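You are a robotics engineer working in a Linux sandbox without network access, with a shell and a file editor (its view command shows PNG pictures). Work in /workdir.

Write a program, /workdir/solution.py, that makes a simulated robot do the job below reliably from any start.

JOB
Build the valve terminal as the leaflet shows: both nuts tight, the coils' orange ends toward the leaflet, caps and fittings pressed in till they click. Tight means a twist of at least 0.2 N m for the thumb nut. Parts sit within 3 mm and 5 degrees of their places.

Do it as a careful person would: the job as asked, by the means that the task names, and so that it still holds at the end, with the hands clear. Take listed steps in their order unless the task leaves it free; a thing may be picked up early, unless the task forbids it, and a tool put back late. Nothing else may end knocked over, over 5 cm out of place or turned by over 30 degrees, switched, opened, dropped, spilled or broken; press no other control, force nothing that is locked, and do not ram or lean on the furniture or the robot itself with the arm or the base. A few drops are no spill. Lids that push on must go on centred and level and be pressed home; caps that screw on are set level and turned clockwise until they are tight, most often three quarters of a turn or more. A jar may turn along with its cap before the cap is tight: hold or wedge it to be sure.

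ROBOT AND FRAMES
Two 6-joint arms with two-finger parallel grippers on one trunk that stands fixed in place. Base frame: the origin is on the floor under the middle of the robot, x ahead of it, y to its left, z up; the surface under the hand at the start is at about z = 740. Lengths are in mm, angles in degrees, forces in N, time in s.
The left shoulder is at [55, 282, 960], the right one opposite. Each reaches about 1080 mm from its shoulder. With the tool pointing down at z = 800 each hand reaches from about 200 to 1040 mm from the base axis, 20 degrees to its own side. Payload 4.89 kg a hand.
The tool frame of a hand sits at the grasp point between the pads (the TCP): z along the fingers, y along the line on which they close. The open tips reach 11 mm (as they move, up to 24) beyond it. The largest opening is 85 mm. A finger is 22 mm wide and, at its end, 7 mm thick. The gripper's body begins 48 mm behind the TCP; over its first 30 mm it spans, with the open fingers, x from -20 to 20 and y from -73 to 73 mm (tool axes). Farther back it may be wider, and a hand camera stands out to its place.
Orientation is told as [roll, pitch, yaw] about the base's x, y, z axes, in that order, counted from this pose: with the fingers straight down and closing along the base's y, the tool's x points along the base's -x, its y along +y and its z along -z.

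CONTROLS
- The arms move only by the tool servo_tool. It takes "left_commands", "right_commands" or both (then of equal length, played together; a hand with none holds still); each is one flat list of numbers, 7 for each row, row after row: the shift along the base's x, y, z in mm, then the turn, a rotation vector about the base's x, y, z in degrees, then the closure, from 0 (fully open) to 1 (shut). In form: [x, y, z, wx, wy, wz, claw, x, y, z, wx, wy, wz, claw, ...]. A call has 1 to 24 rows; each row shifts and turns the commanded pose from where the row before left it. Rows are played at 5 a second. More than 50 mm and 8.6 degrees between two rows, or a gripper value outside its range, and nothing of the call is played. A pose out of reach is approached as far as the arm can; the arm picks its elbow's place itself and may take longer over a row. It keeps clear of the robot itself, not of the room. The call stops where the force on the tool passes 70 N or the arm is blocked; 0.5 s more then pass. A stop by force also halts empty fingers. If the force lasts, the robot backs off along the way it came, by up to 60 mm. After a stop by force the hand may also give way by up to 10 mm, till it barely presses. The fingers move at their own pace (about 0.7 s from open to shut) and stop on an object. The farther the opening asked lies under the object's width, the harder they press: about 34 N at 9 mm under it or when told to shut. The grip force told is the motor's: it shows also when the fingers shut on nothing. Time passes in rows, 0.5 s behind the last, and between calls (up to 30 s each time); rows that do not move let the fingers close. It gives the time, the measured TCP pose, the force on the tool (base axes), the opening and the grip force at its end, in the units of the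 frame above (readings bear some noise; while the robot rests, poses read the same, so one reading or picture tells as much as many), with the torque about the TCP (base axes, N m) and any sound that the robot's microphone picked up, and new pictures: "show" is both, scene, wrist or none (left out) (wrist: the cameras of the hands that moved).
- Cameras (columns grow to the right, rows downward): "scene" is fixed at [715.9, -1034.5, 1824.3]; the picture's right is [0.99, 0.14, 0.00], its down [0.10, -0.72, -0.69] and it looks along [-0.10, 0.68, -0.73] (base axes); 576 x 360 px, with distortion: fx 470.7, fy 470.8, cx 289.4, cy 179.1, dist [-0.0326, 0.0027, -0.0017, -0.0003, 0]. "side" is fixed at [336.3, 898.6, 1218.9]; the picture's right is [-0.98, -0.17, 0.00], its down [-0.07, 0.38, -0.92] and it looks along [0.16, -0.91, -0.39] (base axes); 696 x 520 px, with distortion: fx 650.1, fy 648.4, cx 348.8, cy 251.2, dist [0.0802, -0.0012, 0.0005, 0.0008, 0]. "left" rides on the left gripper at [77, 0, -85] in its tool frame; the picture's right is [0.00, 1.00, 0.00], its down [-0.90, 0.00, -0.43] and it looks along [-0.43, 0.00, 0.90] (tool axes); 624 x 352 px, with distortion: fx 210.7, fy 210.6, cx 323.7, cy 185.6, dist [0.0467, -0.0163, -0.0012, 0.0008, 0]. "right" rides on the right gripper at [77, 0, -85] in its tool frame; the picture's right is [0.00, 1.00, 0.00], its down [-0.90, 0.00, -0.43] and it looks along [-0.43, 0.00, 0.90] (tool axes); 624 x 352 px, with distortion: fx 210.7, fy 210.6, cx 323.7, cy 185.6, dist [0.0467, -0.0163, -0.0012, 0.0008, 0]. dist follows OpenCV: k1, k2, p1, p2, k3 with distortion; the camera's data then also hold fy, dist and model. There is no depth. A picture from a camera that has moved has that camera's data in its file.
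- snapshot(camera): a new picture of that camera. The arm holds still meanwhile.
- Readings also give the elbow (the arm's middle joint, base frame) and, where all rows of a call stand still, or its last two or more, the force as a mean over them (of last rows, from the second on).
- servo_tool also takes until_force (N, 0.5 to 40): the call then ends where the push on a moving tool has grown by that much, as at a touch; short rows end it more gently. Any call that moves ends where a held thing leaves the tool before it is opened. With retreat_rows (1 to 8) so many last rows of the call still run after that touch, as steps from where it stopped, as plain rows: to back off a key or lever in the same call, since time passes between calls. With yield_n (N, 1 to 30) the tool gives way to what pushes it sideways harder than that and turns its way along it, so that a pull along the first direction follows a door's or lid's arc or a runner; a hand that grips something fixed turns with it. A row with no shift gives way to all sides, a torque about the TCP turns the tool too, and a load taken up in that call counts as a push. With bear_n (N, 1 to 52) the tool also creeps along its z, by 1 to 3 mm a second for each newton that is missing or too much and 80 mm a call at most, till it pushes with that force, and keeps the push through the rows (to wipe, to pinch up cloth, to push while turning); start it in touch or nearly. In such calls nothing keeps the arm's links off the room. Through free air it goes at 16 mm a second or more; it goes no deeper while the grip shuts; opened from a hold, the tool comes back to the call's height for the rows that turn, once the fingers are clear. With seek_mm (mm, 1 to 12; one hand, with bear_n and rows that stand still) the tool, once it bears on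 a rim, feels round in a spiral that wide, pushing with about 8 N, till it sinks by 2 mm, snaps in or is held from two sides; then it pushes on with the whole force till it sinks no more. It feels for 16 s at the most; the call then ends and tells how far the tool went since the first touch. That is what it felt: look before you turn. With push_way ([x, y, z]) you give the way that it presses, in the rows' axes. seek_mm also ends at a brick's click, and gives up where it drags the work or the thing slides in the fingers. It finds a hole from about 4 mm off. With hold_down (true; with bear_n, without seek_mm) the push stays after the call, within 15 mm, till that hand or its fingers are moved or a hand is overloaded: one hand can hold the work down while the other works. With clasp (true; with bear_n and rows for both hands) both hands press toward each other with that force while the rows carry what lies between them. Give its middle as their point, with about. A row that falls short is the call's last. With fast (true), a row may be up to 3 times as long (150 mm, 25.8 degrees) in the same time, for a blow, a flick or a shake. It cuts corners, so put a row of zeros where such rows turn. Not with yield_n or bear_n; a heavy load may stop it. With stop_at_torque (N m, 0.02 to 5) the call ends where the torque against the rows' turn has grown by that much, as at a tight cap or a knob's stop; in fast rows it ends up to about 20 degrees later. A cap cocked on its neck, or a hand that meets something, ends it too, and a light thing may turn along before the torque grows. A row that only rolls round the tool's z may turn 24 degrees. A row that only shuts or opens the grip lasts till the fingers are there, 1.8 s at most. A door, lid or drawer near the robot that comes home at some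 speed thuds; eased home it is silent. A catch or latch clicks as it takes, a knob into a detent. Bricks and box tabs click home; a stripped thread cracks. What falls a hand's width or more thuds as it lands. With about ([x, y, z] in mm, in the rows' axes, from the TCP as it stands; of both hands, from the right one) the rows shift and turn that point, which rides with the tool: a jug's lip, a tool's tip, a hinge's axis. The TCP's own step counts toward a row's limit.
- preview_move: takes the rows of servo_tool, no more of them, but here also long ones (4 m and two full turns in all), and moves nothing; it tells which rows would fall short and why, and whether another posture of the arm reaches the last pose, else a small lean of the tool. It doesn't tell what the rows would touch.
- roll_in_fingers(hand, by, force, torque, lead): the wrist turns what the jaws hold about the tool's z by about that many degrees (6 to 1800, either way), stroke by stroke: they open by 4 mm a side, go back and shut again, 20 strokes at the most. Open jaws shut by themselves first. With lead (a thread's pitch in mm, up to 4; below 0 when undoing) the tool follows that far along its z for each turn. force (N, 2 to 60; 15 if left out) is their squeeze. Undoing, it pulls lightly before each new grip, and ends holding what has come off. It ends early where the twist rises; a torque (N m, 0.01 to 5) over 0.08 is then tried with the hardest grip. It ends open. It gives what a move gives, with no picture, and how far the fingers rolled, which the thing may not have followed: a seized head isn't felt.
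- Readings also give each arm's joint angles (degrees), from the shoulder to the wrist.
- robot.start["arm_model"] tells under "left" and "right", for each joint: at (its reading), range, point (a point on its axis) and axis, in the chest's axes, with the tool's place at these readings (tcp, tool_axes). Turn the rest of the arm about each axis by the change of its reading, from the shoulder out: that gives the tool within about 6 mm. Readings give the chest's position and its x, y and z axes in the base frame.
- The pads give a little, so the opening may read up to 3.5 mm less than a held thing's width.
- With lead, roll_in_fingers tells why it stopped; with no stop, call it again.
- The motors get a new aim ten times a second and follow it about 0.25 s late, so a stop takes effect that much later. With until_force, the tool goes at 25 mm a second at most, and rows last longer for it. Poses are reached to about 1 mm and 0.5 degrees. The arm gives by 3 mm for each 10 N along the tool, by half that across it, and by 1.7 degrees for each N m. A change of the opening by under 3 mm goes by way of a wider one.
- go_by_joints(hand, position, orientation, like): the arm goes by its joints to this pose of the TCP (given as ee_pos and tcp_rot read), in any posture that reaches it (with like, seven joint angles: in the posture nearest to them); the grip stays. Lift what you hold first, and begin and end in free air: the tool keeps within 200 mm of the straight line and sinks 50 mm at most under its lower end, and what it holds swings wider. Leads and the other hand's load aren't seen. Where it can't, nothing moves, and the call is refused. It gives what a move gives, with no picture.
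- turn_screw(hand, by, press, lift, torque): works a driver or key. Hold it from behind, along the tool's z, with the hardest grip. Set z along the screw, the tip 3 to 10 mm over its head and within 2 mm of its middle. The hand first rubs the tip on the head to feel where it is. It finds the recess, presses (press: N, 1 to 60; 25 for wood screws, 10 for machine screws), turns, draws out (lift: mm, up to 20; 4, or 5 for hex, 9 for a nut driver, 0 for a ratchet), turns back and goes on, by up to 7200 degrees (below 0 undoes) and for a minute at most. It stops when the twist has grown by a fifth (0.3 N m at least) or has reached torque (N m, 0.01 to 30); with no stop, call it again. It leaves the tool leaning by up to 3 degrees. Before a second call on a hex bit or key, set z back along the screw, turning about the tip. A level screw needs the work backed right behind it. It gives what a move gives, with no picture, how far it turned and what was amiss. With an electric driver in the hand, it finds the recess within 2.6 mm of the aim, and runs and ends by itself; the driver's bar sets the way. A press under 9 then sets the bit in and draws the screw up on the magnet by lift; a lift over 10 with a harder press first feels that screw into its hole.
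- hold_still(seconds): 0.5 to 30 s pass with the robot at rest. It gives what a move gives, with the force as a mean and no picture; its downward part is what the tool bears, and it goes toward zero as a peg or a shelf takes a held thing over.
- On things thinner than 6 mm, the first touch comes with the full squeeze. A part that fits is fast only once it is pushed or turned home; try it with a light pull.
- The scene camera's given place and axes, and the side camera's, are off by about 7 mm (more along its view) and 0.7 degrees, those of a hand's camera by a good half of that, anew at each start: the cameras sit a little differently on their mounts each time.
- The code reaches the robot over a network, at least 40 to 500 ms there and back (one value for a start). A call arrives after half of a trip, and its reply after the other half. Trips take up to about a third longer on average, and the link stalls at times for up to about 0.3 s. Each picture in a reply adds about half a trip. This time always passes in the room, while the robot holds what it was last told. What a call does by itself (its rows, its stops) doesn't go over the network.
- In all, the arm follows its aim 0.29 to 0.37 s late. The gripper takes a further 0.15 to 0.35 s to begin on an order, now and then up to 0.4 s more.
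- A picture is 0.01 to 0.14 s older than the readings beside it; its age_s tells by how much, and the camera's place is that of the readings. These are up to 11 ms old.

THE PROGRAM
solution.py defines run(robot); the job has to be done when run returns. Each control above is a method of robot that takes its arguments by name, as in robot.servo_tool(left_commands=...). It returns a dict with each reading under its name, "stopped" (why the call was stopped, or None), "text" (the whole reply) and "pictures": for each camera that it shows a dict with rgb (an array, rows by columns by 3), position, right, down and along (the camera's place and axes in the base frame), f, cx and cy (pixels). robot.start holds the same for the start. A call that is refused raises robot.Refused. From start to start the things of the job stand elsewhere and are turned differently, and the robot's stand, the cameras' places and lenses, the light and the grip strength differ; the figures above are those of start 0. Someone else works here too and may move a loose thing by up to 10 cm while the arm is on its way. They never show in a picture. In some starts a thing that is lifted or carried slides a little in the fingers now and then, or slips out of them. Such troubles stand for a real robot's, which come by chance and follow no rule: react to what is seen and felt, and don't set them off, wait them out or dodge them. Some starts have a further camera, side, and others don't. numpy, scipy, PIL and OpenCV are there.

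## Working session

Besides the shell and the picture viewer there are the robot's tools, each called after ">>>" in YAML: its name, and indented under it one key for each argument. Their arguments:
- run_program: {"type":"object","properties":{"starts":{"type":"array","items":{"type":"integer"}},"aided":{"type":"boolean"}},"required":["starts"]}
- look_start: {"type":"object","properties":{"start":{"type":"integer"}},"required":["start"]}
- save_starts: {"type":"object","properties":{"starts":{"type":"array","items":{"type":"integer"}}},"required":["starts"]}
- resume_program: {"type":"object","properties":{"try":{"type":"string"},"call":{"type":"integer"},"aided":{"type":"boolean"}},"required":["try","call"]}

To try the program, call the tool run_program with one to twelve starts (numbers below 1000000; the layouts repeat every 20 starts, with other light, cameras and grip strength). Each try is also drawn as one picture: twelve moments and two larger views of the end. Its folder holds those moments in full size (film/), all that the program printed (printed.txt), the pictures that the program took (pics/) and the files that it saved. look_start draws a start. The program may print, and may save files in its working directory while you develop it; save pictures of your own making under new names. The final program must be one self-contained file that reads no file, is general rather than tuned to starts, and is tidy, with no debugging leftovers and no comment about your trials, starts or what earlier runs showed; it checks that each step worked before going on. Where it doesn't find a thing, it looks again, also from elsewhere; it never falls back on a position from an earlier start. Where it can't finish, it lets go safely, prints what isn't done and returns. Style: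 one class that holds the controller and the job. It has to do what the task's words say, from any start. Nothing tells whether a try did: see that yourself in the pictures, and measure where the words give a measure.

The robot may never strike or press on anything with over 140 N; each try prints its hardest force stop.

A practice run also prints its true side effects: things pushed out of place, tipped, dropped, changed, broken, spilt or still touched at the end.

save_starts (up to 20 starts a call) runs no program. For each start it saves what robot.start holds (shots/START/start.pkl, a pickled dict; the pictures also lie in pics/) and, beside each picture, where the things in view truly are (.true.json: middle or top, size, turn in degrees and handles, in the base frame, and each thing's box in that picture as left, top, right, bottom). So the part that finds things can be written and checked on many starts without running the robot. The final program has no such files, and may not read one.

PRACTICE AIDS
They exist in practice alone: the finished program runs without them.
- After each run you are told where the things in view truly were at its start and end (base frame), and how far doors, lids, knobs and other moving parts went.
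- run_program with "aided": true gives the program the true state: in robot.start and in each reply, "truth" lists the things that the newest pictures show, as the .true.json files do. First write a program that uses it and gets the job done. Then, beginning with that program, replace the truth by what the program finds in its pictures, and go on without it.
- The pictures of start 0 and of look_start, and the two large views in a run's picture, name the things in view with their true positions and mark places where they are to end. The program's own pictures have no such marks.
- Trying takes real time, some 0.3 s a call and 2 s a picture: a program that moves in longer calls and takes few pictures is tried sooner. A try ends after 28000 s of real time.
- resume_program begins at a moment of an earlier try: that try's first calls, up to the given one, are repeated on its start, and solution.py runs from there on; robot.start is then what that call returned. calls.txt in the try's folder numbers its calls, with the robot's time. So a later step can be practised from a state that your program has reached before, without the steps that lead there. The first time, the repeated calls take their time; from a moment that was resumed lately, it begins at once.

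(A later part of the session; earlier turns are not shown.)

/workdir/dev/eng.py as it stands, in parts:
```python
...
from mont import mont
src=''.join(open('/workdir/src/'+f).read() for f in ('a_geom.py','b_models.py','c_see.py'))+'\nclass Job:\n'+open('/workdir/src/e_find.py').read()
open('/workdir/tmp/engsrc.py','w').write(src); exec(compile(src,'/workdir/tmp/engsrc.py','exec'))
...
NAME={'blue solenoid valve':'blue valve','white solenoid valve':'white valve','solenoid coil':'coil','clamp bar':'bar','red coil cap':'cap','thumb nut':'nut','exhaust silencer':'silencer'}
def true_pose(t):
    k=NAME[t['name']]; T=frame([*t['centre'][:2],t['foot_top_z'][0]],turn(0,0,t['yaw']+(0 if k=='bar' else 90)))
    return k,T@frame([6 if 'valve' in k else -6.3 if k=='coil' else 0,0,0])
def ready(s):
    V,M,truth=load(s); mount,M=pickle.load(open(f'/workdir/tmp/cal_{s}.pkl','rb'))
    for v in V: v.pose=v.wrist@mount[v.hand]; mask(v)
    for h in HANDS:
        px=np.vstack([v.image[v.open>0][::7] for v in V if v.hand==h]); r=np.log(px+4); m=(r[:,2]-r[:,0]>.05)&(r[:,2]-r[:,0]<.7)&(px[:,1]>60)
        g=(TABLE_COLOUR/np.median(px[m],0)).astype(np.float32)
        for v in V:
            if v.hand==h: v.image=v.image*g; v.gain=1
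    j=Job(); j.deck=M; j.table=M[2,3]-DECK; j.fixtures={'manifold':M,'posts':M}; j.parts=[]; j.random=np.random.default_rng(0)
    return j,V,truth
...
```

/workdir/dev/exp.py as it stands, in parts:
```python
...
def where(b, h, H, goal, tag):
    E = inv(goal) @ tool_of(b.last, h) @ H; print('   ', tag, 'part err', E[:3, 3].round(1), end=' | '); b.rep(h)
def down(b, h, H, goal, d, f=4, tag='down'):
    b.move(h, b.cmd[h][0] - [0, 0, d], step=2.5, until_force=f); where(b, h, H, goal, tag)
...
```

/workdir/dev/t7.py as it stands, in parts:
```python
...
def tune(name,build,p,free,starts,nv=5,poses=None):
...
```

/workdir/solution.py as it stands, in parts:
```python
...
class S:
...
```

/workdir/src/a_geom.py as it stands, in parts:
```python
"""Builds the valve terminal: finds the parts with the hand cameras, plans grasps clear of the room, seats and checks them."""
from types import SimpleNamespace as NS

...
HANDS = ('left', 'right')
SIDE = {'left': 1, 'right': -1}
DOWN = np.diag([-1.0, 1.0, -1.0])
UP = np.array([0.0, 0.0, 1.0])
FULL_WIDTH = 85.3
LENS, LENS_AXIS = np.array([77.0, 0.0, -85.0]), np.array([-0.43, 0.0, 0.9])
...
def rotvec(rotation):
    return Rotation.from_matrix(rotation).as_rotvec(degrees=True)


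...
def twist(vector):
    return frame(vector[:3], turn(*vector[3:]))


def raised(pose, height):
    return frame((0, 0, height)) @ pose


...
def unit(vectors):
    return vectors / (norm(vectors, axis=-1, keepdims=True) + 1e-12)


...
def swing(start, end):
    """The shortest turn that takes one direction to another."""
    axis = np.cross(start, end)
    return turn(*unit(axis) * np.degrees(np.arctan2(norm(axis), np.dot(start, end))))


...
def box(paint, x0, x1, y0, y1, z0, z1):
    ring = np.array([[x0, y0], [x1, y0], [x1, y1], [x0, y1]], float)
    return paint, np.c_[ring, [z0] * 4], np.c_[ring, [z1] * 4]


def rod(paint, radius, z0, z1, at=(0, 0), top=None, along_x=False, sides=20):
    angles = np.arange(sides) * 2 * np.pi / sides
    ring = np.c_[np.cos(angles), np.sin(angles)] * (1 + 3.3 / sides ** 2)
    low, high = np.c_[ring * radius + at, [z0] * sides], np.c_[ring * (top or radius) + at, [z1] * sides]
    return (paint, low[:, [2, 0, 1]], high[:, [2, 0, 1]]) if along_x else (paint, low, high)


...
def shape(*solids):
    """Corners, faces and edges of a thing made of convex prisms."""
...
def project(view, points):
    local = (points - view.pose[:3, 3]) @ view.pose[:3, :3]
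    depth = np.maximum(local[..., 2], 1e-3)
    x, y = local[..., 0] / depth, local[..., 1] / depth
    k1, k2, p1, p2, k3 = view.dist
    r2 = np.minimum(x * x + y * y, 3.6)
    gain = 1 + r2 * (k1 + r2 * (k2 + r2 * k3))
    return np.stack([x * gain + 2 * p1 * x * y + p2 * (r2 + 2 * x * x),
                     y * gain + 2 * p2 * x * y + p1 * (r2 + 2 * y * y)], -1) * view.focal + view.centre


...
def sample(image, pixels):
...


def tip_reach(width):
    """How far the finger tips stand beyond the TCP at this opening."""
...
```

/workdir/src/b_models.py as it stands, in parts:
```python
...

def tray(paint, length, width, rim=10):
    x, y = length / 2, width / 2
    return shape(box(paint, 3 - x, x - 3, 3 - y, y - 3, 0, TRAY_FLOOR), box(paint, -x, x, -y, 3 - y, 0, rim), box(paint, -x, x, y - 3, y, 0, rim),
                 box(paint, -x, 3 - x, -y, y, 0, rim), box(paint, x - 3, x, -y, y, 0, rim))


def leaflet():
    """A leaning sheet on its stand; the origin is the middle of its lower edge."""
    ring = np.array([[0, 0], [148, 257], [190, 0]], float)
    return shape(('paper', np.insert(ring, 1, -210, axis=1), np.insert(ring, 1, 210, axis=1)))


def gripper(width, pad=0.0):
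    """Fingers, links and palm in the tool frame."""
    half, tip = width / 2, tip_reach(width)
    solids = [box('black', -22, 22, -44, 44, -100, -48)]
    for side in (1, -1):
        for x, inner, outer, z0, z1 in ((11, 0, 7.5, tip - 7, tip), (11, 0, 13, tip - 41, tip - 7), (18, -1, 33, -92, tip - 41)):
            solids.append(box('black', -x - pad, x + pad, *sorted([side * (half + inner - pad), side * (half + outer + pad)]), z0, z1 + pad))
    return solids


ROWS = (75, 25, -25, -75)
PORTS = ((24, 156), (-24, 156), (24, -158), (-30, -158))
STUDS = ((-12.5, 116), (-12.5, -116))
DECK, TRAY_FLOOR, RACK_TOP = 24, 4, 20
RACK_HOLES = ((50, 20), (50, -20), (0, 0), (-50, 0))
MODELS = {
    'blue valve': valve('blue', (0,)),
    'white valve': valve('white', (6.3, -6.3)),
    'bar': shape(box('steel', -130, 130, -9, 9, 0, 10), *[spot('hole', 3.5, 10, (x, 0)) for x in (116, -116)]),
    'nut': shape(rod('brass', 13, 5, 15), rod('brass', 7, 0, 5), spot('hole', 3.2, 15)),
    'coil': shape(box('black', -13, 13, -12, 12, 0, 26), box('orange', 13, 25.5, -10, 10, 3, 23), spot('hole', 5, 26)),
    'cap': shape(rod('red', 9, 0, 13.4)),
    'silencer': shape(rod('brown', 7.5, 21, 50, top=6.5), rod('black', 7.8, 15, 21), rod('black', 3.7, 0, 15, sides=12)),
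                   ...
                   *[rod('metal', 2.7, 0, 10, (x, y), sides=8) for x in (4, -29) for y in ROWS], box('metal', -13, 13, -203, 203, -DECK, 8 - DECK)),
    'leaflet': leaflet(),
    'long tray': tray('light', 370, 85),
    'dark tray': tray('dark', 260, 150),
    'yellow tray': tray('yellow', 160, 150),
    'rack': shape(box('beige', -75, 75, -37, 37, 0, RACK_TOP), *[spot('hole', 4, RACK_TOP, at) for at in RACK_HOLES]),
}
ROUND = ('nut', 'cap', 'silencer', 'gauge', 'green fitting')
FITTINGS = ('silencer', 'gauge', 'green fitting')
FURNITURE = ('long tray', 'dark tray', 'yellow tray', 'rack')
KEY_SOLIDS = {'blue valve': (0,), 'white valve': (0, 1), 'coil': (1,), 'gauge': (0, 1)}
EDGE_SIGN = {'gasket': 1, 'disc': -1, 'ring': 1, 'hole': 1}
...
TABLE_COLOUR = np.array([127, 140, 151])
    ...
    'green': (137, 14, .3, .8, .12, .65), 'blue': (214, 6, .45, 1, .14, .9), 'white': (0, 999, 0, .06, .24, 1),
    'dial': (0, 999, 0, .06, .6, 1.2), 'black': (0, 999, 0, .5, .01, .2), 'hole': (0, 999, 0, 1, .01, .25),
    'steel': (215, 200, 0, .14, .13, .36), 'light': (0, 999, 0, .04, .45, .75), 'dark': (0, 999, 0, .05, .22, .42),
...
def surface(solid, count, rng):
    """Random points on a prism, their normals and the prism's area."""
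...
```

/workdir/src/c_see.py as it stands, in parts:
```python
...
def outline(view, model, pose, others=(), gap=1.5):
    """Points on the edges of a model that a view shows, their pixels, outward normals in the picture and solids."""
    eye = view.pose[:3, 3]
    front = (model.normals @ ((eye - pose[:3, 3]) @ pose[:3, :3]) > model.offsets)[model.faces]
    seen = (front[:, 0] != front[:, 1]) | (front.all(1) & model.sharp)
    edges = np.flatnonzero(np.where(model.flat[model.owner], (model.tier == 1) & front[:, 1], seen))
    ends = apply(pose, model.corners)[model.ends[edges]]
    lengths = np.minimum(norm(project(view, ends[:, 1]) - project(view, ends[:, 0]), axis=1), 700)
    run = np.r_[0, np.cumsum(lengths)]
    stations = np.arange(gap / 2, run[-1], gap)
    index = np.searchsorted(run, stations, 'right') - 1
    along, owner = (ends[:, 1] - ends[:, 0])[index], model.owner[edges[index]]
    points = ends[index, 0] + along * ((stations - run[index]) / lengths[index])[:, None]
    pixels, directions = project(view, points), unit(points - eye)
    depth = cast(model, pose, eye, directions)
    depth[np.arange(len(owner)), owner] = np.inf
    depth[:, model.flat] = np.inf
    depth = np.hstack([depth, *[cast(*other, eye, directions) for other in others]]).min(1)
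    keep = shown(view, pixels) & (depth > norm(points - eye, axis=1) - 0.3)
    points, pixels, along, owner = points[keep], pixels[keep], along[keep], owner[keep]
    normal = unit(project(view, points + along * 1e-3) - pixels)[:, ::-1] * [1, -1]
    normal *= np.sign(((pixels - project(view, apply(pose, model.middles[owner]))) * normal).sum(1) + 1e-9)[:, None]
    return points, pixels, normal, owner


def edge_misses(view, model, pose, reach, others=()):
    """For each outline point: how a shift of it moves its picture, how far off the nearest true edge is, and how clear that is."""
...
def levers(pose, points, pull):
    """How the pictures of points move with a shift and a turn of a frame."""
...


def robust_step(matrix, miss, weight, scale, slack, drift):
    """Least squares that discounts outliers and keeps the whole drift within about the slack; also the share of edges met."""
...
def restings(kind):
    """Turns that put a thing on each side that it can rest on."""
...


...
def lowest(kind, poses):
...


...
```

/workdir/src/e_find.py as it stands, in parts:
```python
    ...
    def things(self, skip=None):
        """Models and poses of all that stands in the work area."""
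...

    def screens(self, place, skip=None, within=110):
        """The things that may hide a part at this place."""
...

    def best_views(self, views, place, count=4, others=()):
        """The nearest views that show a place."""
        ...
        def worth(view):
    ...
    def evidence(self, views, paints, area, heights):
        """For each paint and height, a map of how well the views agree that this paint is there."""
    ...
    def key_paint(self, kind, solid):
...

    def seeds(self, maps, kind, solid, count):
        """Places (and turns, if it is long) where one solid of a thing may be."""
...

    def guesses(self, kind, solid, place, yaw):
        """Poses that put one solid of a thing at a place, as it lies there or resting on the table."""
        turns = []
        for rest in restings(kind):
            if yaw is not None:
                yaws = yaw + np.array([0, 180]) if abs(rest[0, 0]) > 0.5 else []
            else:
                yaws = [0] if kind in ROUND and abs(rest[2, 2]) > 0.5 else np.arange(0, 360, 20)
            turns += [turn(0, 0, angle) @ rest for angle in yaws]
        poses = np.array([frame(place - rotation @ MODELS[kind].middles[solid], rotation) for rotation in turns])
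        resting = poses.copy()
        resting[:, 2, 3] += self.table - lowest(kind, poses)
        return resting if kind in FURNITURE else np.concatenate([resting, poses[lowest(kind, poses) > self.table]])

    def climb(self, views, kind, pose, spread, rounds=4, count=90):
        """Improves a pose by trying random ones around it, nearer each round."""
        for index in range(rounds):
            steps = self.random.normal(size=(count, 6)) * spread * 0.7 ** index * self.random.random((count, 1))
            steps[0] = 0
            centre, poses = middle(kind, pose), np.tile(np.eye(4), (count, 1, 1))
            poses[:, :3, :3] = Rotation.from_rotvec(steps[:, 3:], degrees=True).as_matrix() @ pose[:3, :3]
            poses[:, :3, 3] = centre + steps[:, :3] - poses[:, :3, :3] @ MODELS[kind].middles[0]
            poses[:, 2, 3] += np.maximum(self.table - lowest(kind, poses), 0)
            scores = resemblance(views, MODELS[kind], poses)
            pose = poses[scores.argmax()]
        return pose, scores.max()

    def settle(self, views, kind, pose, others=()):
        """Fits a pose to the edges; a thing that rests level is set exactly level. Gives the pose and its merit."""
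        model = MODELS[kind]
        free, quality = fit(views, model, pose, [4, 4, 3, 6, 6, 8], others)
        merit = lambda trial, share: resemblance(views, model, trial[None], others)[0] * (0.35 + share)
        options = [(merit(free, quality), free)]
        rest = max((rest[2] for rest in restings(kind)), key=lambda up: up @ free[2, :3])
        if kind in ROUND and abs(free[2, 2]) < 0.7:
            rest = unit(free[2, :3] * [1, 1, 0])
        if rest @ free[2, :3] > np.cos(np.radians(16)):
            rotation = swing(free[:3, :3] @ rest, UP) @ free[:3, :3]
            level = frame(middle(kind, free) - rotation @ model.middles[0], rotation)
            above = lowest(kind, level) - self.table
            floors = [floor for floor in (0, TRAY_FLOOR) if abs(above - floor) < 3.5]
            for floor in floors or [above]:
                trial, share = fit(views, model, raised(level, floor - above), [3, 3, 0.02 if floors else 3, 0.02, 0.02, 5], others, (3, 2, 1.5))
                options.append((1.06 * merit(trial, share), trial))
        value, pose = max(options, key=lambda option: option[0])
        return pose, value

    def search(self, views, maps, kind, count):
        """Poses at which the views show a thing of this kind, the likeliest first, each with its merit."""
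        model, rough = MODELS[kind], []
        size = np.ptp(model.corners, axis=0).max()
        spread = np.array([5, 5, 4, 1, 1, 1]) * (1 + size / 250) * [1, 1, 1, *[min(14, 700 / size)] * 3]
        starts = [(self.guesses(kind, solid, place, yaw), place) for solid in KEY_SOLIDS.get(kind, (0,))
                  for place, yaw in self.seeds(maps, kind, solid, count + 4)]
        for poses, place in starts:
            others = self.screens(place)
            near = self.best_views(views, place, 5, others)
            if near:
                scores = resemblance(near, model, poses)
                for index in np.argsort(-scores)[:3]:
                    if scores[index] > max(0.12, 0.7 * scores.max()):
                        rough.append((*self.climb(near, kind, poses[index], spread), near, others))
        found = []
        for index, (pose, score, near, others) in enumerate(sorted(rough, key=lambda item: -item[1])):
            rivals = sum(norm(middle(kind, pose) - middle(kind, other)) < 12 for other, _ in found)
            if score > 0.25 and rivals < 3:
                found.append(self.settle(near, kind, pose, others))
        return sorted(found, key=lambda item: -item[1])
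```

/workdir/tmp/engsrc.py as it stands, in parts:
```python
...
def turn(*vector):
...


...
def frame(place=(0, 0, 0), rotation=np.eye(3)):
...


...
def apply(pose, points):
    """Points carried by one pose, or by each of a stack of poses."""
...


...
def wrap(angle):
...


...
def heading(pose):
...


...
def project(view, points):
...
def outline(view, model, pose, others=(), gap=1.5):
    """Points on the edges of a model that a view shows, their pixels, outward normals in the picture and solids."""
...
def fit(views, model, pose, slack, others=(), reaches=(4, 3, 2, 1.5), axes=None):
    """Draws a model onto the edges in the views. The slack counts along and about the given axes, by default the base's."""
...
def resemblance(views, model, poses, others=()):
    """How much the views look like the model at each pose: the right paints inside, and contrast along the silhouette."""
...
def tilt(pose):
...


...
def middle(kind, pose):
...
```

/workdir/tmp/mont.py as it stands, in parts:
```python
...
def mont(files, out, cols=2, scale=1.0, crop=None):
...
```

```bash
cd /workdir; python3 - <<'E'
import re
s=open('src/b_models.py').read()
s=s.replace("rim=10):","rim=9):").replace("[148, 257], [190, 0]","[142, 257], [189, 0]").replace("24, 4, 20","24, 4, 18").replace("((50, 20), (50, -20), (0, 0), (-50, 0))","((55, 22), (55, -22), (8, 0), (-48, 0))").replace("-75, 75, -37, 37","-75, 75, -38, 38").replace("370, 85","370, 84").replace("260, 150","260, 151").replace("160, 150","161, 151")
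s=s.replace("FURNITURE = ('long tray', 'dark tray', 'yellow tray', 'rack')","FURNITURE = ('leaflet', 'long tray', 'dark tray', 'yellow tray', 'rack')")
open('src/b_models.py','w').write(s)
s=open('src/e_find.py').read()
s=s.replace("yaws = yaw + np.array([0, 180]) if","yaws = yaw + np.arange(0, 360, 90) if")
s=s.replace("""        free, quality = fit(views, model, pose, [4, 4, 3, 6, 6, 8], others)
        merit = lambda trial, share: resemblance(views, model, trial[None], others)[0] * (0.35 + share)
""","""        merit = lambda trial, share: resemblance(views, model, trial[None], others)[0] * (0.35 + share)
        if kind in FURNITURE:
            pose, quality = fit(views, model, pose, [8, 8, 0.01, 0.001, 0.001, 4], others, (8, 5, 3, 2))
            return pose, merit(pose, quality)
        free, quality = fit(views, model, pose, [4, 4, 3, 6, 6, 8], others)
""")
a=s.index("    def search(")
s=s[:a]+'''    def search(self, views, kind, starts):
        """Refines sets of guessed poses. Gives poses at which the views show a thing of this kind, the likeliest first, with their merits."""
        model, rough = MODELS[kind], []
        size = np.ptp(model.corners, axis=0).max()
        spread = np.r_[np.array([5, 5, 4]) * (1 + size / 250), [min(14, 900 / size)] * 3] * ([1, 1, 0, 0, 0, 1] if kind in FURNITURE else 1)
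        for poses in starts:
            place = apply(poses, model.corners.mean(0)[None])[:, 0].mean(0)
            others = self.screens(place)
            near = [view for view in views if view.pose[0, 3] > self.deck[0, 3]] if kind == 'leaflet' else self.best_views(views, place, 5, others)
            if near:
                scores = resemblance(near, model, poses)
                for index in np.argsort(-scores)[:3]:
                    if scores[index] > max(0.12, 0.7 * scores.max()):
                        rough.append((*self.climb(near, kind, poses[index], spread), near, others))
        found = []
        for pose, score, near, others in sorted(rough, key=lambda item: -item[1]):
            rivals = sum(norm(middle(kind, pose) - middle(kind, other)) < 12 for other, _ in found)
            if score > 0.22 and rivals < 3:
                found.append(self.settle(near, kind, pose, others))
        return sorted(found, key=lambda item: -item[1])

    def starts(self, maps, kind, count):
        """Sets of guessed poses: one for each seed in the maps, and for fittings one for each hole of the rack."""
        starts = [self.guesses(kind, solid, place, yaw) for solid in KEY_SOLIDS.get(kind, (0,)) for place, yaw in self.seeds(maps, kind, solid, count)]
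        if kind in FITTINGS and 'rack' in self.fixtures:
            starts += [(self.fixtures['rack'] @ frame((*at, RACK_TOP - STEM)))[None] for at in RACK_HOLES]
        return starts

    def find_furniture(self, views):
        """Finds the leaflet, which stands behind the manifold, then the trays and the rack."""
        behind = [np.array([self.deck @ frame((x, y + shift, -DECK), turn(0, 0, yaw)) for x in range(200, 310, 12) for shift in (-20, 0, 20) for yaw in (-6, 0, 6)])
                  for y in (-60, 0, 60)]
        maps = None
        for kind in FURNITURE:
            if kind != 'leaflet' and maps is None:
                maps = self.evidence(views, [MODELS[name].paints[0] for name in FURNITURE[1:]], self.bench(), (10,))
            found = self.search(views, kind, behind if kind == 'leaflet' else self.starts(maps, kind, 3))
            if found:
                self.fixtures[kind] = found[0][0]
                self.merits[kind] = found[0][1]

    def bench(self):
        """The stretch of table on which parts may lie, as base x and y limits."""
        return np.repeat(self.deck[:2, 3], 2) + [-300, 430, -560, 600]
'''
open('src/e_find.py','w').write(s)
s=open('src/b_models.py').read()
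s=s.replace("DECK, TRAY_FLOOR, RACK_TOP = 24, 4, 18","DECK, TRAY_FLOOR, RACK_TOP, STEM = 24, 4, 18, 15")
open('src/b_models.py','w').write(s)
E
sed -i 's/j.parts=\[\];/j.parts=[]; j.merits={};/' dev/eng.py
cat > dev/t6.py <<'E'
exec(open('dev/eng.py').read())
COUNT={'blue valve':2,'white valve':2,'bar':1,'nut':2,'coil':4,'cap':4,'silencer':2,'gauge':1,'green fitting':1}
for s in map(int,sys.argv[1:]):
    j,V,truth=ready(s); M=j.deck; t0=time.time(); j.find_furniture(V)
    print(s,*['%s %s %.0f %.2f|'%(k[:4],(inv(M)@T)[:2,3].round().astype(int),heading(T),j.merits[k]) for k,T in j.fixtures.items() if k in FURNITURE],'%.1f'%(time.time()-t0))
    pickle.dump(j.fixtures,open(f'tmp/fur_{s}.pkl','wb'))
    maps=j.evidence(V,{j.key_paint(k,i) for k in COUNT for i in KEY_SOLIDS.get(k,(0,))},j.bench(),(7,16,27,38,48)); t1=time.time()
    R={}
    for k,n in COUNT.items():
        r=j.search(V,k,j.starts(maps,k,n+4)); kept=[]
        for T,q in r:
            if all(norm(middle(k,T)-middle(k,U))>(40 if k=='bar' else 15) for U,_ in kept): kept.append((T,q))
        R[k]=kept; line=[]
        for i,(T,q) in enumerate(kept[:n+1]):
            e=[norm((middle(k,T)-middle(k,true_pose(t)[1]))[:2])+abs(T[2,3]-t['foot_top_z'][0])+(0 if k in ROUND else abs(wrap((heading(T)-heading(true_pose(t)[1]))*(2 if k=='bar' else 1)))/2) for t in truth if NAME[t['name']]==k]
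            line.append('%s%.2f'%('/' if i==n else '',q)+('' if e and min(e)<2.5 else '(%d,%d,%.0f t%.0f)'%(*T[:3,3],tilt(T)) if i<n or q>.35 else ''))
        print('  ',k[:5],*line,end=';')
    print(' t %.0f %.0f'%(t1-t0,time.time()-t1)); pickle.dump(R,open(f'tmp/det_{s}.pkl','wb'))
E
export OMP_NUM_THREADS=1 OPENBLAS_NUM_THREADS=1; (python3 dev/t6.py 0 1 2 6 9 10 > tmp/o1 2>&1 & sleep 1; python3 dev/t6.py 12 13 14 17 19 > tmp/o2 2>&1; wait); cat tmp/o1 tmp/o2
```

```text
<string>:17: RuntimeWarning: invalid value encountered in cast
0 leaf [245  11] -0 0.38| long [169  -1] -90 0.42| dark [ 92 306] -0 0.29| yell [  30 -306] 0 0.48| rack [ 175 -305] 90 0.71| 8.2
   blue  0.73 0.72 /0.24;   white 0.69 0.67 /0.41(540,-109,735 t0);   bar 0.83 /0.37(639,181,741 t12);   nut 0.74 0.54(636,-250,759 t174) /0.23;   coil 0.80 0.61 0.60 0.28;   cap 0.91 0.90 0.90 0.89 /0.41(722,-565,759 t59);   silen 0.73(801,-319,740 t0) 0.60 /0.13;   gauge 0.66(858,-347,740 t0) /0.52(639,-557,790 t180);   green 0.50(868,-439,740 t3) /0.15; t 12 20
1 leaf [256  34] 1 0.52| long [176   0] 90 0.48| dark [ 80 293] 175 0.41| yell [  27 -292] 7 0.51| rack [ 176 -306] 85 0.54| 6.5
   blue  0.45(796,214,766 t30) 0.41(763,201,796 t100) /0.35(682,340,805 t175);   white 0.64(634,253,740 t2) 0.41(540,-110,735 t0) /0.31;   bar 0.90 /0.44(620,163,737 t16);   nut 0.76 0.70 /0.22;   coil 0.72 0.62 0.59 0.35;   cap 0.96 0.94 0.94 0.92 /0.39(706,-558,769 t115);   silen 0.76(868,-402,741 t1) 0.74(704,-287,742 t70) /0.29;   gauge 0.62(719,-414,744 t0) /0.52(637,-553,797 t180);   green 0.50(414,-121,740 t0); t 10 15
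2 leaf [249  -7] 0 0.44| long [175   0] 90 0.47| dark [ 90 304] -0 0.29| yell [  30 -306] -0 0.54| rack [ 175 -305] 90 0.74| 7.0
   blue  0.71 0.63 /0.29;   white 0.72 0.65 /0.23;   bar 0.84 /0.37(738,81,741 t10);   nut 0.53(828,-187,755 t99) 0.44(956,-441,759 t180) /0.24;   coil 0.76 0.69 0.68(426,-318,740 t0) 0.60(624,-370,767 t169) /0.14;   cap 0.87 0.86 0.81 0.63(845,-16,751 t101) /0.39(797,-643,755 t112);   silen 0.71 0.64(560,-388,740 t0) /0.16;   gauge 0.60(890,-516,740 t0) /0.54(736,-649,792 t169);   green 0.60(876,-440,740 t0); t 11 16
6 leaf [244 -11] 0 0.37| long [162  17] 90 0.40| dark [-33 361] 146 0.15| yell [  30 -307] 180 0.47| rack [ 175 -305] 90 0.60| 7.7
   blue  0.70 0.67 /0.40(322,-267,800 t118);   white 0.64 0.43 /0.28;   bar 0.82 /0.45(530,252,740 t16);   nut 0.71 0.43(737,-245,752 t93) /0.26;   coil 0.71 0.57 0.55 0.34 /0.15;   cap 0.70 0.68 0.64(735,121,749 t90) 0.55(728,74,749 t90) /0.42(769,-565,763 t74);   silen 0.71 0.60(875,-361,740 t0) /0.15;   gauge 0.53(686,-554,797 t180) /0.50(776,-455,741 t1);   green 0.51(889,-491,740 t2); t 12 16
9 leaf [245 -27] -3 0.44| long [175   0] 90 0.44| dark [ 92 300] -0 0.29| yell [  30 -306] 0 0.43| rack [ 175 -305] 90 0.45| 6.5
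   blue  0.71 0.70 /0.23;   white 0.75 0.67 /0.28;   bar 0.87 /0.42(740,77,741 t10);   nut 0.58 0.38(944,-581,750 t88) /0.30;   coil 0.64(496,-126,766 t178) 0.54(572,-584,766 t180) 0.46 0.35 /0.12;   cap 0.90 0.89 0.61(787,-98,749 t90) 0.51(556,-27,749 t97) /0.41(810,-667,763 t113);   silen 0.66 0.54(705,-278,740 t0) /0.18;   gauge 0.62(680,-348,740 t0) /0.44(722,-625,772 t112);   green 0.62(516,-312,740 t0); t 10 17
10 leaf [243  10] -1 0.43| long [176   0] 90 0.49| dark [ 83 293] 177 0.28| yell [  23 -339] 6 0.35| rack [ 175 -305] 90 0.64| 7.6
   blue  0.76 0.76 /0.43(322,-314,800 t117);   white 0.59 0.53 /0.32;   bar 0.85 /0.34;   nut 0.45(379,-138,748 t76) 0.40(595,-327,759 t180) /0.25;   coil 0.65(445,-192,766 t178) 0.42 0.37(602,-398,770 t180) 0.35(671,-456,770 t180) /0.20;   cap 0.90 0.86 0.83 0.67(788,-208,749 t90) /0.41(747,-598,753 t114);   silen 0.68(874,-470,740 t0) 0.46(356,-406,740 t17) /0.29;   gauge 0.64(660,-292,740 t0) /0.55(685,-600,793 t170);   green 0.55(929,-408,740 t3) /0.12; t 12 14
<string>:17: RuntimeWarning: invalid value encountered in cast
12 leaf [248   8] -0 0.40| long [162  19] -90 0.42| dark [ 90 304] -180 0.35| yell [  30 -306] 0 0.52| rack [ 170 -302] 87 0.61| 9.7
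   blue  0.70 0.69 /0.34;   white 0.71 0.64 /0.58(605,-110,735 t2);   bar 0.82(686,-93,742 t7) /0.37(687,175,737 t18);   nut 0.55(517,-127,758 t155) 0.47(657,103,750 t87) /0.21;   coil 0.67 0.59(413,-214,766 t180) 0.50 0.48(493,-300,765 t177) /0.11;   cap 0.90 0.63(782,-164,749 t90) 0.63(746,-81,748 t78) 0.57(508,140,749 t103) /0.38(749,-551,749 t90);   silen 0.73(500,-237,747 t90) 0.64(889,-300,739 t0) /0.26;   gauge 0.66(765,-410,743 t0) /0.52(684,-549,793 t169);   green 0.55(853,-359,739 t0); t 14 21
13 leaf [249   1] 0 0.47| long [170  23] -93 0.47| dark [ 90 305] -0 0.32| yell [  30 -306] -180 0.52| rack [ 175 -305] 90 0.56| 9.9
   blue  0.67 0.51 /0.25;   white 0.63 0.59 /0.25;   bar 0.85 /0.40(738,181,741 t12);   nut 0.55 0.38(938,-353,747 t76) /0.25;   coil 0.66 0.64 0.57 0.56(697,-469,740 t0);   cap 0.90 0.83 0.77 0.67(832,73,752 t108) /0.41(798,-549,749 t90);   silen 0.65(785,-251,740 t0) 0.52 /0.18;   gauge 0.54(468,-385,740 t1) /0.49(738,-555,793 t180);   green 0.48(889,-434,740 t0); t 15 20
14 leaf [244  31] -0 0.47| long [165  -8] 92 0.45| dark [ 90 304] -0 0.35| yell [  36 -315] 4 0.49| rack [ 175 -305] 90 0.72| 7.3
   blue  0.78 0.67 /0.40(313,-241,793 t115);   white 0.66 0.63 /0.30;   bar 0.82 /0.36(688,231,742 t12);   nut 0.65(786,-38,764 t180) 0.37(925,-302,749 t83) /0.24;   coil 0.64(497,-91,766 t180) 0.57 0.55(435,-334,740 t0) 0.39;   cap 0.99(777,1,757 t176) 0.73(664,150,753 t180) 0.55(552,193,745 t79) 0.54(790,-179,749 t90) /0.42(748,-502,749 t90);   silen 0.71 0.70(677,-172,740 t0);   gauge 0.57(902,-392,740 t0) /0.56(686,-499,793 t169);   green 0.57(543,-203,740 t0) /0.13; t 12 18
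17 leaf [262  12] 0 0.54| long [164   6] 91 0.43| dark [ 50 297] -4 0.28| yell [  30 -306] 0 0.44| rack [ 175 -305] 90 0.60| 6.5
   blue  0.76 0.76 /0.34;   white 0.75 0.68 /0.26;   bar 0.89 /0.47(642,123,742 t10);   nut 0.50(723,-83,756 t104) 0.40(787,-307,759 t180) /0.28;   coil 0.66 0.57 0.53(406,-384,766 t180) 0.39 /0.21;   cap 0.78 0.77 0.75 0.46(535,-2,746 t82) /0.41(748,-602,749 t90);   silen 0.57 0.47(882,-373,740 t0) /0.19;   gauge 0.52(686,-601,793 t171) /0.51(818,-427,740 t0);   green 0.32(619,-517,740 t0); t 10 16
19 leaf [250  -1] -1 0.40| long [178   0] 91 0.50| dark [ 88 299] 179 0.33| yell [  30 -306] -0 0.48| rack [ 175 -305] 90 0.72| 6.9
   blue  0.71 0.70 /0.42(317,-325,797 t115);   white 0.79 0.68 /0.43(590,-160,735 t2);   bar 0.86 /0.20;   nut 0.59(770,-178,753 t90) 0.50(792,-303,743 t29) /0.23;   coil 0.73 0.70 0.70 0.39;   cap 1.01 0.94 0.84(649,-303,753 t180) 0.63(780,-44,749 t90) /0.45(740,-606,753 t90);   silen 0.71 0.64(616,-299,743 t71) /0.17;   gauge 0.54(963,-390,740 t0) /0.52(687,-605,792 t180);   green 0.65(476,-295,740 t0) /0.13; t 11 18
```

```bash
cd /workdir; cat > dev/t8.py <<'E'
exec(open('dev/eng.py').read())
def crop(v,m,T,size=36,scale=5,lines=True):
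    c=project(v,apply(T,m.corners)).mean(0); g=np.stack(np.meshgrid(*[np.arange(-size*scale//2,size*scale//2)/scale]*2),-1)+c
    im=np.clip(255*(np.clip(cv2.remap(v.image,g[...,0].astype('f4'),g[...,1].astype('f4'),cv2.INTER_CUBIC),0,255)/255)**.75,0,255).astype(np.uint8)[:,:,::-1].copy()
    if lines:
        for p in ((outline(v,m,T,gap=1.)[1]-c+size/2)*scale).round().astype(int):
            if (p>=0).all() and (p<size*scale).all(): im[p[1],p[0]]=(0,255,0)
    return im
if __name__=='__main__':
    ims=[]
    j,V,truth=ready(1)
    for t in truth:
        k,T=true_pose(t)
        if 'valve' in k: ims+=[crop(v,MODELS[k],T,120,2) for v in j.best_views(V,T[:3,3],2)]
    for s,at in ((0,(579,-382)),(6,(588,-333)),(0,(384,-253)),(0,(636,-249))):
        j,V,truth=ready(s); t=min(truth,key=lambda t:norm(np.array(t['centre'][:2])-at)); k,T=true_pose(t)
        ims+=[crop(v,MODELS[k],T,60,4) for v in j.best_views(V,T[:3,3],4)]
    mont(ims,'tmp/a.png',8)
E
python3 dev/t8.py
```

```text
<string>:17: RuntimeWarning: invalid value encountered in cast
```

View /workdir/tmp/a.png

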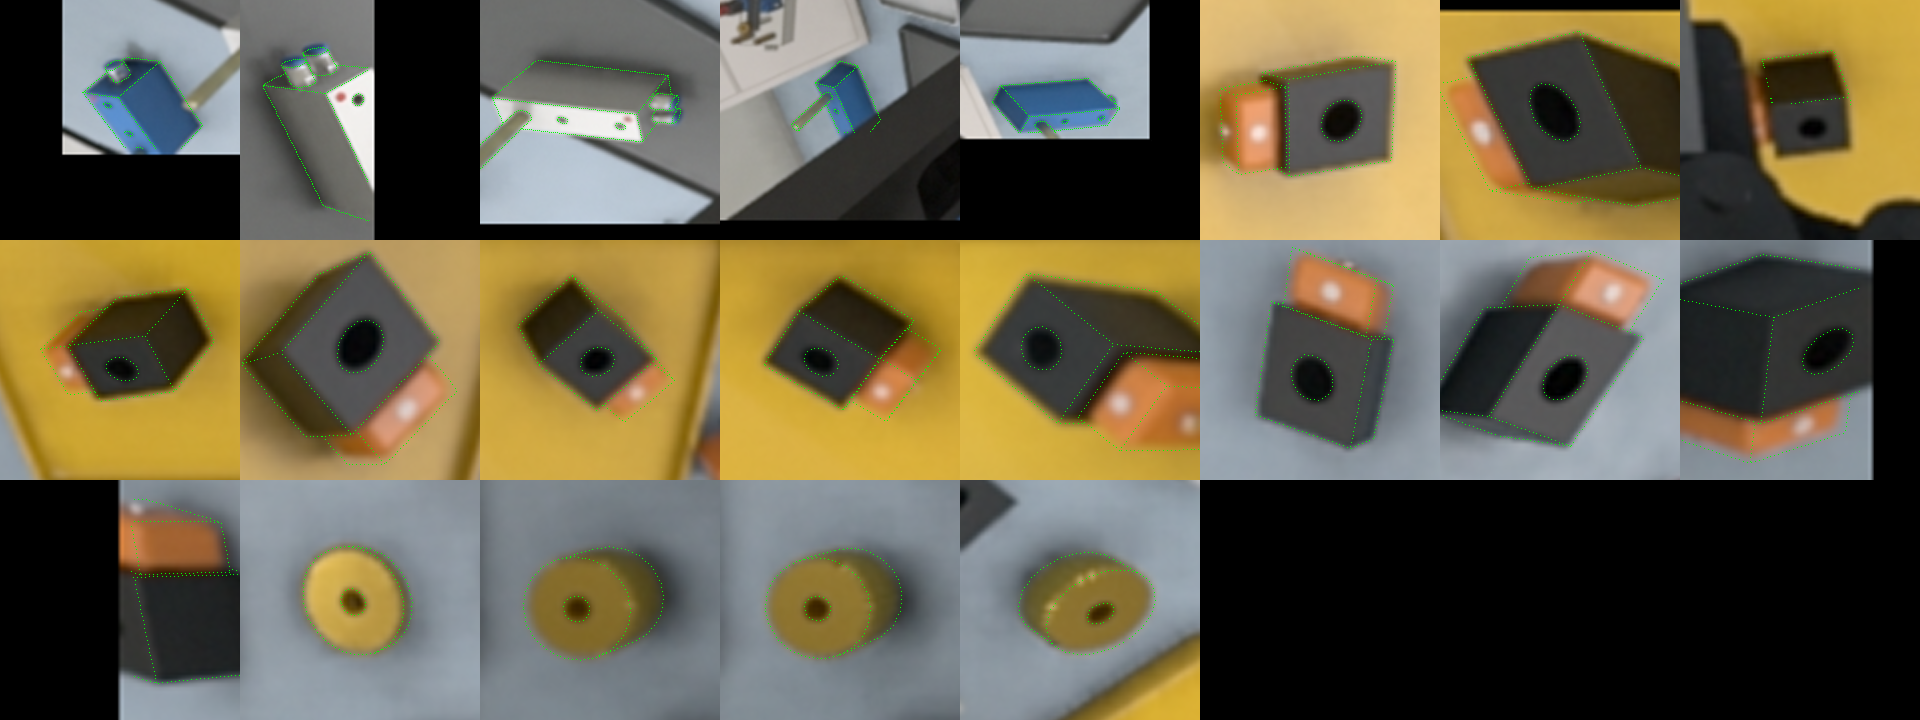

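```bash
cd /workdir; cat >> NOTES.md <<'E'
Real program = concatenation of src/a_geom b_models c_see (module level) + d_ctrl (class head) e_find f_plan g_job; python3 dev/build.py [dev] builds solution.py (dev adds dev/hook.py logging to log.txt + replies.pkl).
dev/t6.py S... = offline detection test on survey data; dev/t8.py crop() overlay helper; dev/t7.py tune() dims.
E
python3 - <<'E'
s=open('src/b_models.py').read()
a=s.index("def gripper("); b=s.index("ROWS = ")
s=s[:a]+'''def fingers(width):
    """Finger tips, fingers, outer and inner links and palm, as limits of boxes in the tool frame."""
    half, tip = width / 2, tip_reach(width)
    one_side = ((11, half, half + 7.5, tip - 7, tip), (11, half, half + 13, tip - 41, tip - 7),
                (14, half, half + 33, -80, tip - 41), (20, half - 2, half + 14, -80, tip - 45))
    return [(-x, x, *sorted([side * y0, side * y1]), z0, z1) for side in (1, -1) for x, y0, y1, z0, z1 in one_side] + [(-21, 21, -44, 44, -80, -48)]


@lru_cache(None)
def hand_points(width):
    """Points all over the hand, its camera and its wrist, the densest on the fingers."""
    bulk = [(-16, 16, -70, 70, -105, -62), (55, 105, -32, 32, -125, -70), (-58, 60, -35, 35, -125, -80), (-45, 45, -45, 45, -200, -100)]
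    points = []
    for limits in fingers(width) + bulk:
        low, high = np.reshape(limits, (3, 2)).T
        gap = 4 if high[0] == 11 else 8 if low[2] == -80 else 15
        grid = np.stack(np.meshgrid(*[np.linspace(a, b, int((b - a) / gap) + 2) for a, b in zip(low, high)]), -1).reshape(-1, 3)
        points.append(grid[((grid == low) | (grid == high)).any(1)])
    return np.vstack(points)


'''+s[b:]
s=s.replace("box('orange', 13, 25.5, -10, 10, 3, 23), spot('hole', 5, 26)),","box('orange', 13, 25.5, -10, 10, 3, 23),\n                  spot('hole', 5, 26), spot('hole', 5, -0.1), spot('dial', 2.3, 23, (19.5, 0))),")
s=s.replace("spot('hole', 3.2, 15)),","spot('hole', 3.2, 15), spot('hole', 3.2, -0.1)),").replace("shape(rod('red', 9, 0, 13.4)),","shape(rod('red', 9, 0, 13.4), spot('hole', 4.8, -0.1)),")
s=s.replace("'black': (0, 999, 0, .5, .01, .2), 'hole': (0, 999, 0, 1, .01, .25)","'black': (0, 999, 0, 1, .01, .25), 'hole': (0, 999, 0, 1, .01, .2)")
s=s.replace("    'leaflet': leaflet(),","""    'surroundings': shape(box('wall', 438, 700, -900, 900, -DECK, 900), box('wall', -100, 440, -900, -566, -DECK, 190),
                          box('wall', -34, 214, -566, -444, -DECK, 10 - DECK), box('wall', -10, 195, -566, -472, -DECK, 45 - DECK)),
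    'leaflet': leaflet(),""")
open('src/b_models.py','w').write(s)
s=open('src/a_geom.py').read()
s=s.replace("from types import","from functools import lru_cache\nfrom types import")
s=s.replace("depth = np.maximum(local[..., 2], 1e-3)","depth = np.maximum(local[..., 2], 2)")
open('src/a_geom.py','w').write(s)
s=open('src/c_see.py').read()
s=s.replace("np.where(model.flat[model.owner], (model.tier == 1) & front[:, 1], seen)","np.where(model.flat[model.owner], (model.tier < 2) & front[:, 1], seen)")
open('src/c_see.py','w').write(s)

s=open('src/e_find.py').read()
a=s.index("    def guesses("); b=s.index("    def climb(")
s=s[:a]+'''    def guesses(self, kind, solid, place, yaw):
        """For each side that a thing can rest on, poses that put one of its solids at a place, at that height or on the table."""
        sets = []
        for rest in restings(kind):
            if yaw is None:
                yaws = [0] if kind in ROUND and abs(rest[2, 2]) > 0.5 else np.arange(0, 360, 20)
            else:
                yaws = yaw + np.arange(0, 360, 90)
            turns = [turn(0, 0, angle) @ rest for angle in yaws]
            poses = np.array([frame(place - rotation @ MODELS[kind].middles[solid], rotation) for rotation in turns])
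            resting = poses.copy()
            resting[:, 2, 3] += self.table - lowest(kind, poses)
            sets.append(resting if kind in FURNITURE else np.concatenate([resting, poses[lowest(kind, poses) > self.table]]))
        return sets

'''+s[b:]
a=s.index("    def search("); b=s.index("    def find_furniture(")
s=s[:a]+'''    def search(self, views, kind, starts, ground=None):
        """Refines guessed poses. Gives those at which the views show a thing of this kind, the likeliest first, with their merits."""
        model, found = MODELS[kind], []
        size = np.ptp(model.corners, axis=0).max()
        spread = np.r_[np.array([5, 5, 4]) * (1 + size / 250), [min(14, 900 / size)] * 3]
        for sets in starts:
            place = apply(sets[0], model.corners.mean(0)[None])[:, 0].mean(0)
            others = self.screens(place)
            near = [view for view in views if view.pose[0, 3] > self.deck[0, 3]] if kind == 'leaflet' else self.best_views(views, place, 5, others)
            if not near:
                continue
            rough = []
            for poses in sets:
                scores = resemblance(near, model, poses)
                if scores.max() > 0.1:
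                    rough.append(self.climb(near, kind, poses[scores.argmax()], spread * [1, 1, kind not in FURNITURE, 0, 0, 1]))
            best = max([score for _, score in rough], default=0)
            rough = [pose for pose, score in rough if score > max(0.2, 0.75 * best)]
            if kind not in FURNITURE:
                rough += [self.climb(near, kind, pose, spread * 0.8)[0] for pose in rough if self.plausible(kind, pose, ground, 12)]
            for pose in rough:
                if self.plausible(kind, pose, ground, 12):
                    pose, merit = self.settle(near, kind, pose, others)
                    if self.plausible(kind, pose, ground, 5):
                        found.append((pose, merit * (1 if tilt(pose) < 30 else 0.9)))
        return sorted(found, key=lambda item: -item[1])

    def plausible(self, kind, pose, ground, doubt):
        """Whether a part at this pose would rest on something and not be sunk into it."""
        if ground is None:
            return True
        points = apply(pose, skin(kind))
        if kind in FITTINGS and tilt(pose) < 15:
            points = np.vstack([points[points[:, 2] > pose[2, 3] + STEM], pose[:3, 3] + [0, 0, STEM]])
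            if abs(pose[2, 3] - self.table - TRAY_FLOOR / 2) < doubt:
                return np.percentile(points[:, 2] - ground[self.cells(points)], 25) > -doubt
        gaps = points[:, 2] - ground[self.cells(points)]
        return np.percentile(gaps, 25) > -doubt and gaps.min() < doubt + 2

    def starts(self, maps, kind, count):
        """Guessed poses: some for each seed in the maps, and for fittings one for each hole of the rack."""
        starts = [self.guesses(kind, solid, place, yaw) for solid in KEY_SOLIDS.get(kind, (0,)) for place, yaw in self.seeds(maps, kind, solid, count)]
        if kind in FITTINGS and 'rack' in self.fixtures:
            starts += [[(self.fixtures['rack'] @ frame((*at, RACK_TOP - STEM)))[None]] for at in RACK_HOLES]
        return starts

    def find_parts(self, views):
        """Gives each loose part a pose from these views, or none."""
        loose = [part for part in self.parts if not part.seated]
        for part in loose:
            part.pose = None
        kinds = sorted({part.kind for part in loose})
        paints = {self.key_paint(kind, solid) for kind in kinds for solid in KEY_SOLIDS.get(kind, (0,))}
        maps = self.evidence(views, paints, self.bench(), (7, 16, 27, 38, 48) + ((60, 72) if len(loose) < len(self.parts) else ()))
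        ground, found = self.relief(self.things()), []
        for kind in kinds:
            count = sum(part.kind == kind for part in self.parts)
            found += [(merit, kind, pose) for pose, merit in self.search(views, kind, self.starts(maps, kind, count + 4), ground)]
        for merit, kind, pose in sorted(found, key=lambda item: -item[0]):
            free = [part for part in loose if part.kind == kind and part.pose is None]
            if free and merit > LEAST_MERIT and not any(overlap(kind, pose, part.kind, part.pose) for part in self.parts if part.pose is not None):
                free[0].pose, free[0].merit = pose, merit
        self.found = found

'''+s[b:]
s=s.replace("""        behind = [np.array([self.deck @ frame((x, y + shift, -DECK), turn(0, 0, yaw)) for x in range(200, 310, 12) for shift in (-20, 0, 20) for yaw in (-6, 0, 6)])
                  for y in (-60, 0, 60)]""","""        behind = [[np.array([self.deck @ frame((x, y + shift, -DECK), turn(0, 0, yaw))
                             for x in range(200, 310, 12) for shift in (-20, 0, 20) for yaw in (-6, 0, 6)])] for y in (-60, 0, 60)]""")
s=s.replace("        maps = None\n        for kind in FURNITURE:","        maps, self.fixtures = None, {name: pose for name, pose in self.fixtures.items() if name not in FURNITURE}\n        for kind in FURNITURE:")
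s=s.replace("self.starts(maps, kind, 3))","self.starts(maps, kind, 4))")
open('src/e_find.py','w').write(s)
s=open('src/b_models.py').read()
s=s.replace("KEY_SOLIDS =","LEAST_MERIT = 0.27\nKEY_SOLIDS =")
s+='''

@lru_cache(None)
def skin(kind):
    """Points all over a part."""
    rng, model = np.random.default_rng(0), MODELS[kind]
    return np.vstack([model.corners[::3], *[surface(solid, 120, rng)[0] for solid, flat in zip(model.solids, model.flat) if not flat]])


def within(kind, points, margin):
    """Which points, in a part's own frame, lie inside it or less than the margin outside."""
    model = MODELS[kind]
    return (np.maximum.reduceat(points @ model.normals.T - model.offsets, model.first, axis=-1) < margin).any(-1)


def overlap(kind, pose, other_kind, other_pose):
    between = inv(other_pose) @ pose
    return max(within(other_kind, apply(between, skin(kind)), -1).mean(), within(kind, apply(inv(between), skin(other_kind)), -1).mean()) > 0.04 or \\
        norm(apply(between, MODELS[kind].middles[0]) - MODELS[other_kind].middles[0]) < 10
'''
open('src/b_models.py','w').write(s)
E
cat > src/f_plan.py <<'E'

    # Planning

    def cells(self, points):
        """The cells of the height maps under points."""
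        index = np.clip((points[..., :2] - MAP_CORNER) / CELL + 0.5, 0, np.array(MAP_SIZE) - 1).astype(int)
        return index[..., 0], index[..., 1]

    def relief(self, things):
        """A map of the height of the table and of these things on it."""
        top = np.full(MAP_SIZE, self.table, np.float32)
        for model, pose in things:
            normals = model.normals @ pose[:3, :3].T
            offsets = model.offsets + normals @ pose[:3, 3] + 0.4 * (abs(normals[:, 2]) < 0.5)
            rise = np.where(abs(normals[:, 2]) < 1e-6, 1e-6, normals[:, 2])
            for (_, low, high), first, flat in zip(model.solids, model.first, model.flat):
                if not flat:
                    faces = slice(first, first + len(low) + 2)
                    rows, columns = (slice(index.min(), index.max() + 1) for index in self.cells(apply(pose, np.vstack([low, high]))))
                    heights = (offsets[faces] - (np.moveaxis(np.mgrid[rows, columns], 0, -1) * CELL + MAP_CORNER) @ normals[faces, :2].T) / rise[faces]
                    roof, floor = heights[..., rise[faces] > 0].min(-1), heights[..., rise[faces] < 0].max(-1)
                    top[rows, columns] = np.maximum(top[rows, columns], np.where(roof >= floor, roof, 0))
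        return top

    def obstacles(self, things):
        """Height maps grown by each of the margins, and one grown by the radius of the wrist."""
        top = self.relief(things)
        disc = lambda radius: cv2.getStructuringElement(cv2.MORPH_ELLIPSE, (2 * int(radius / CELL) + 1,) * 2)
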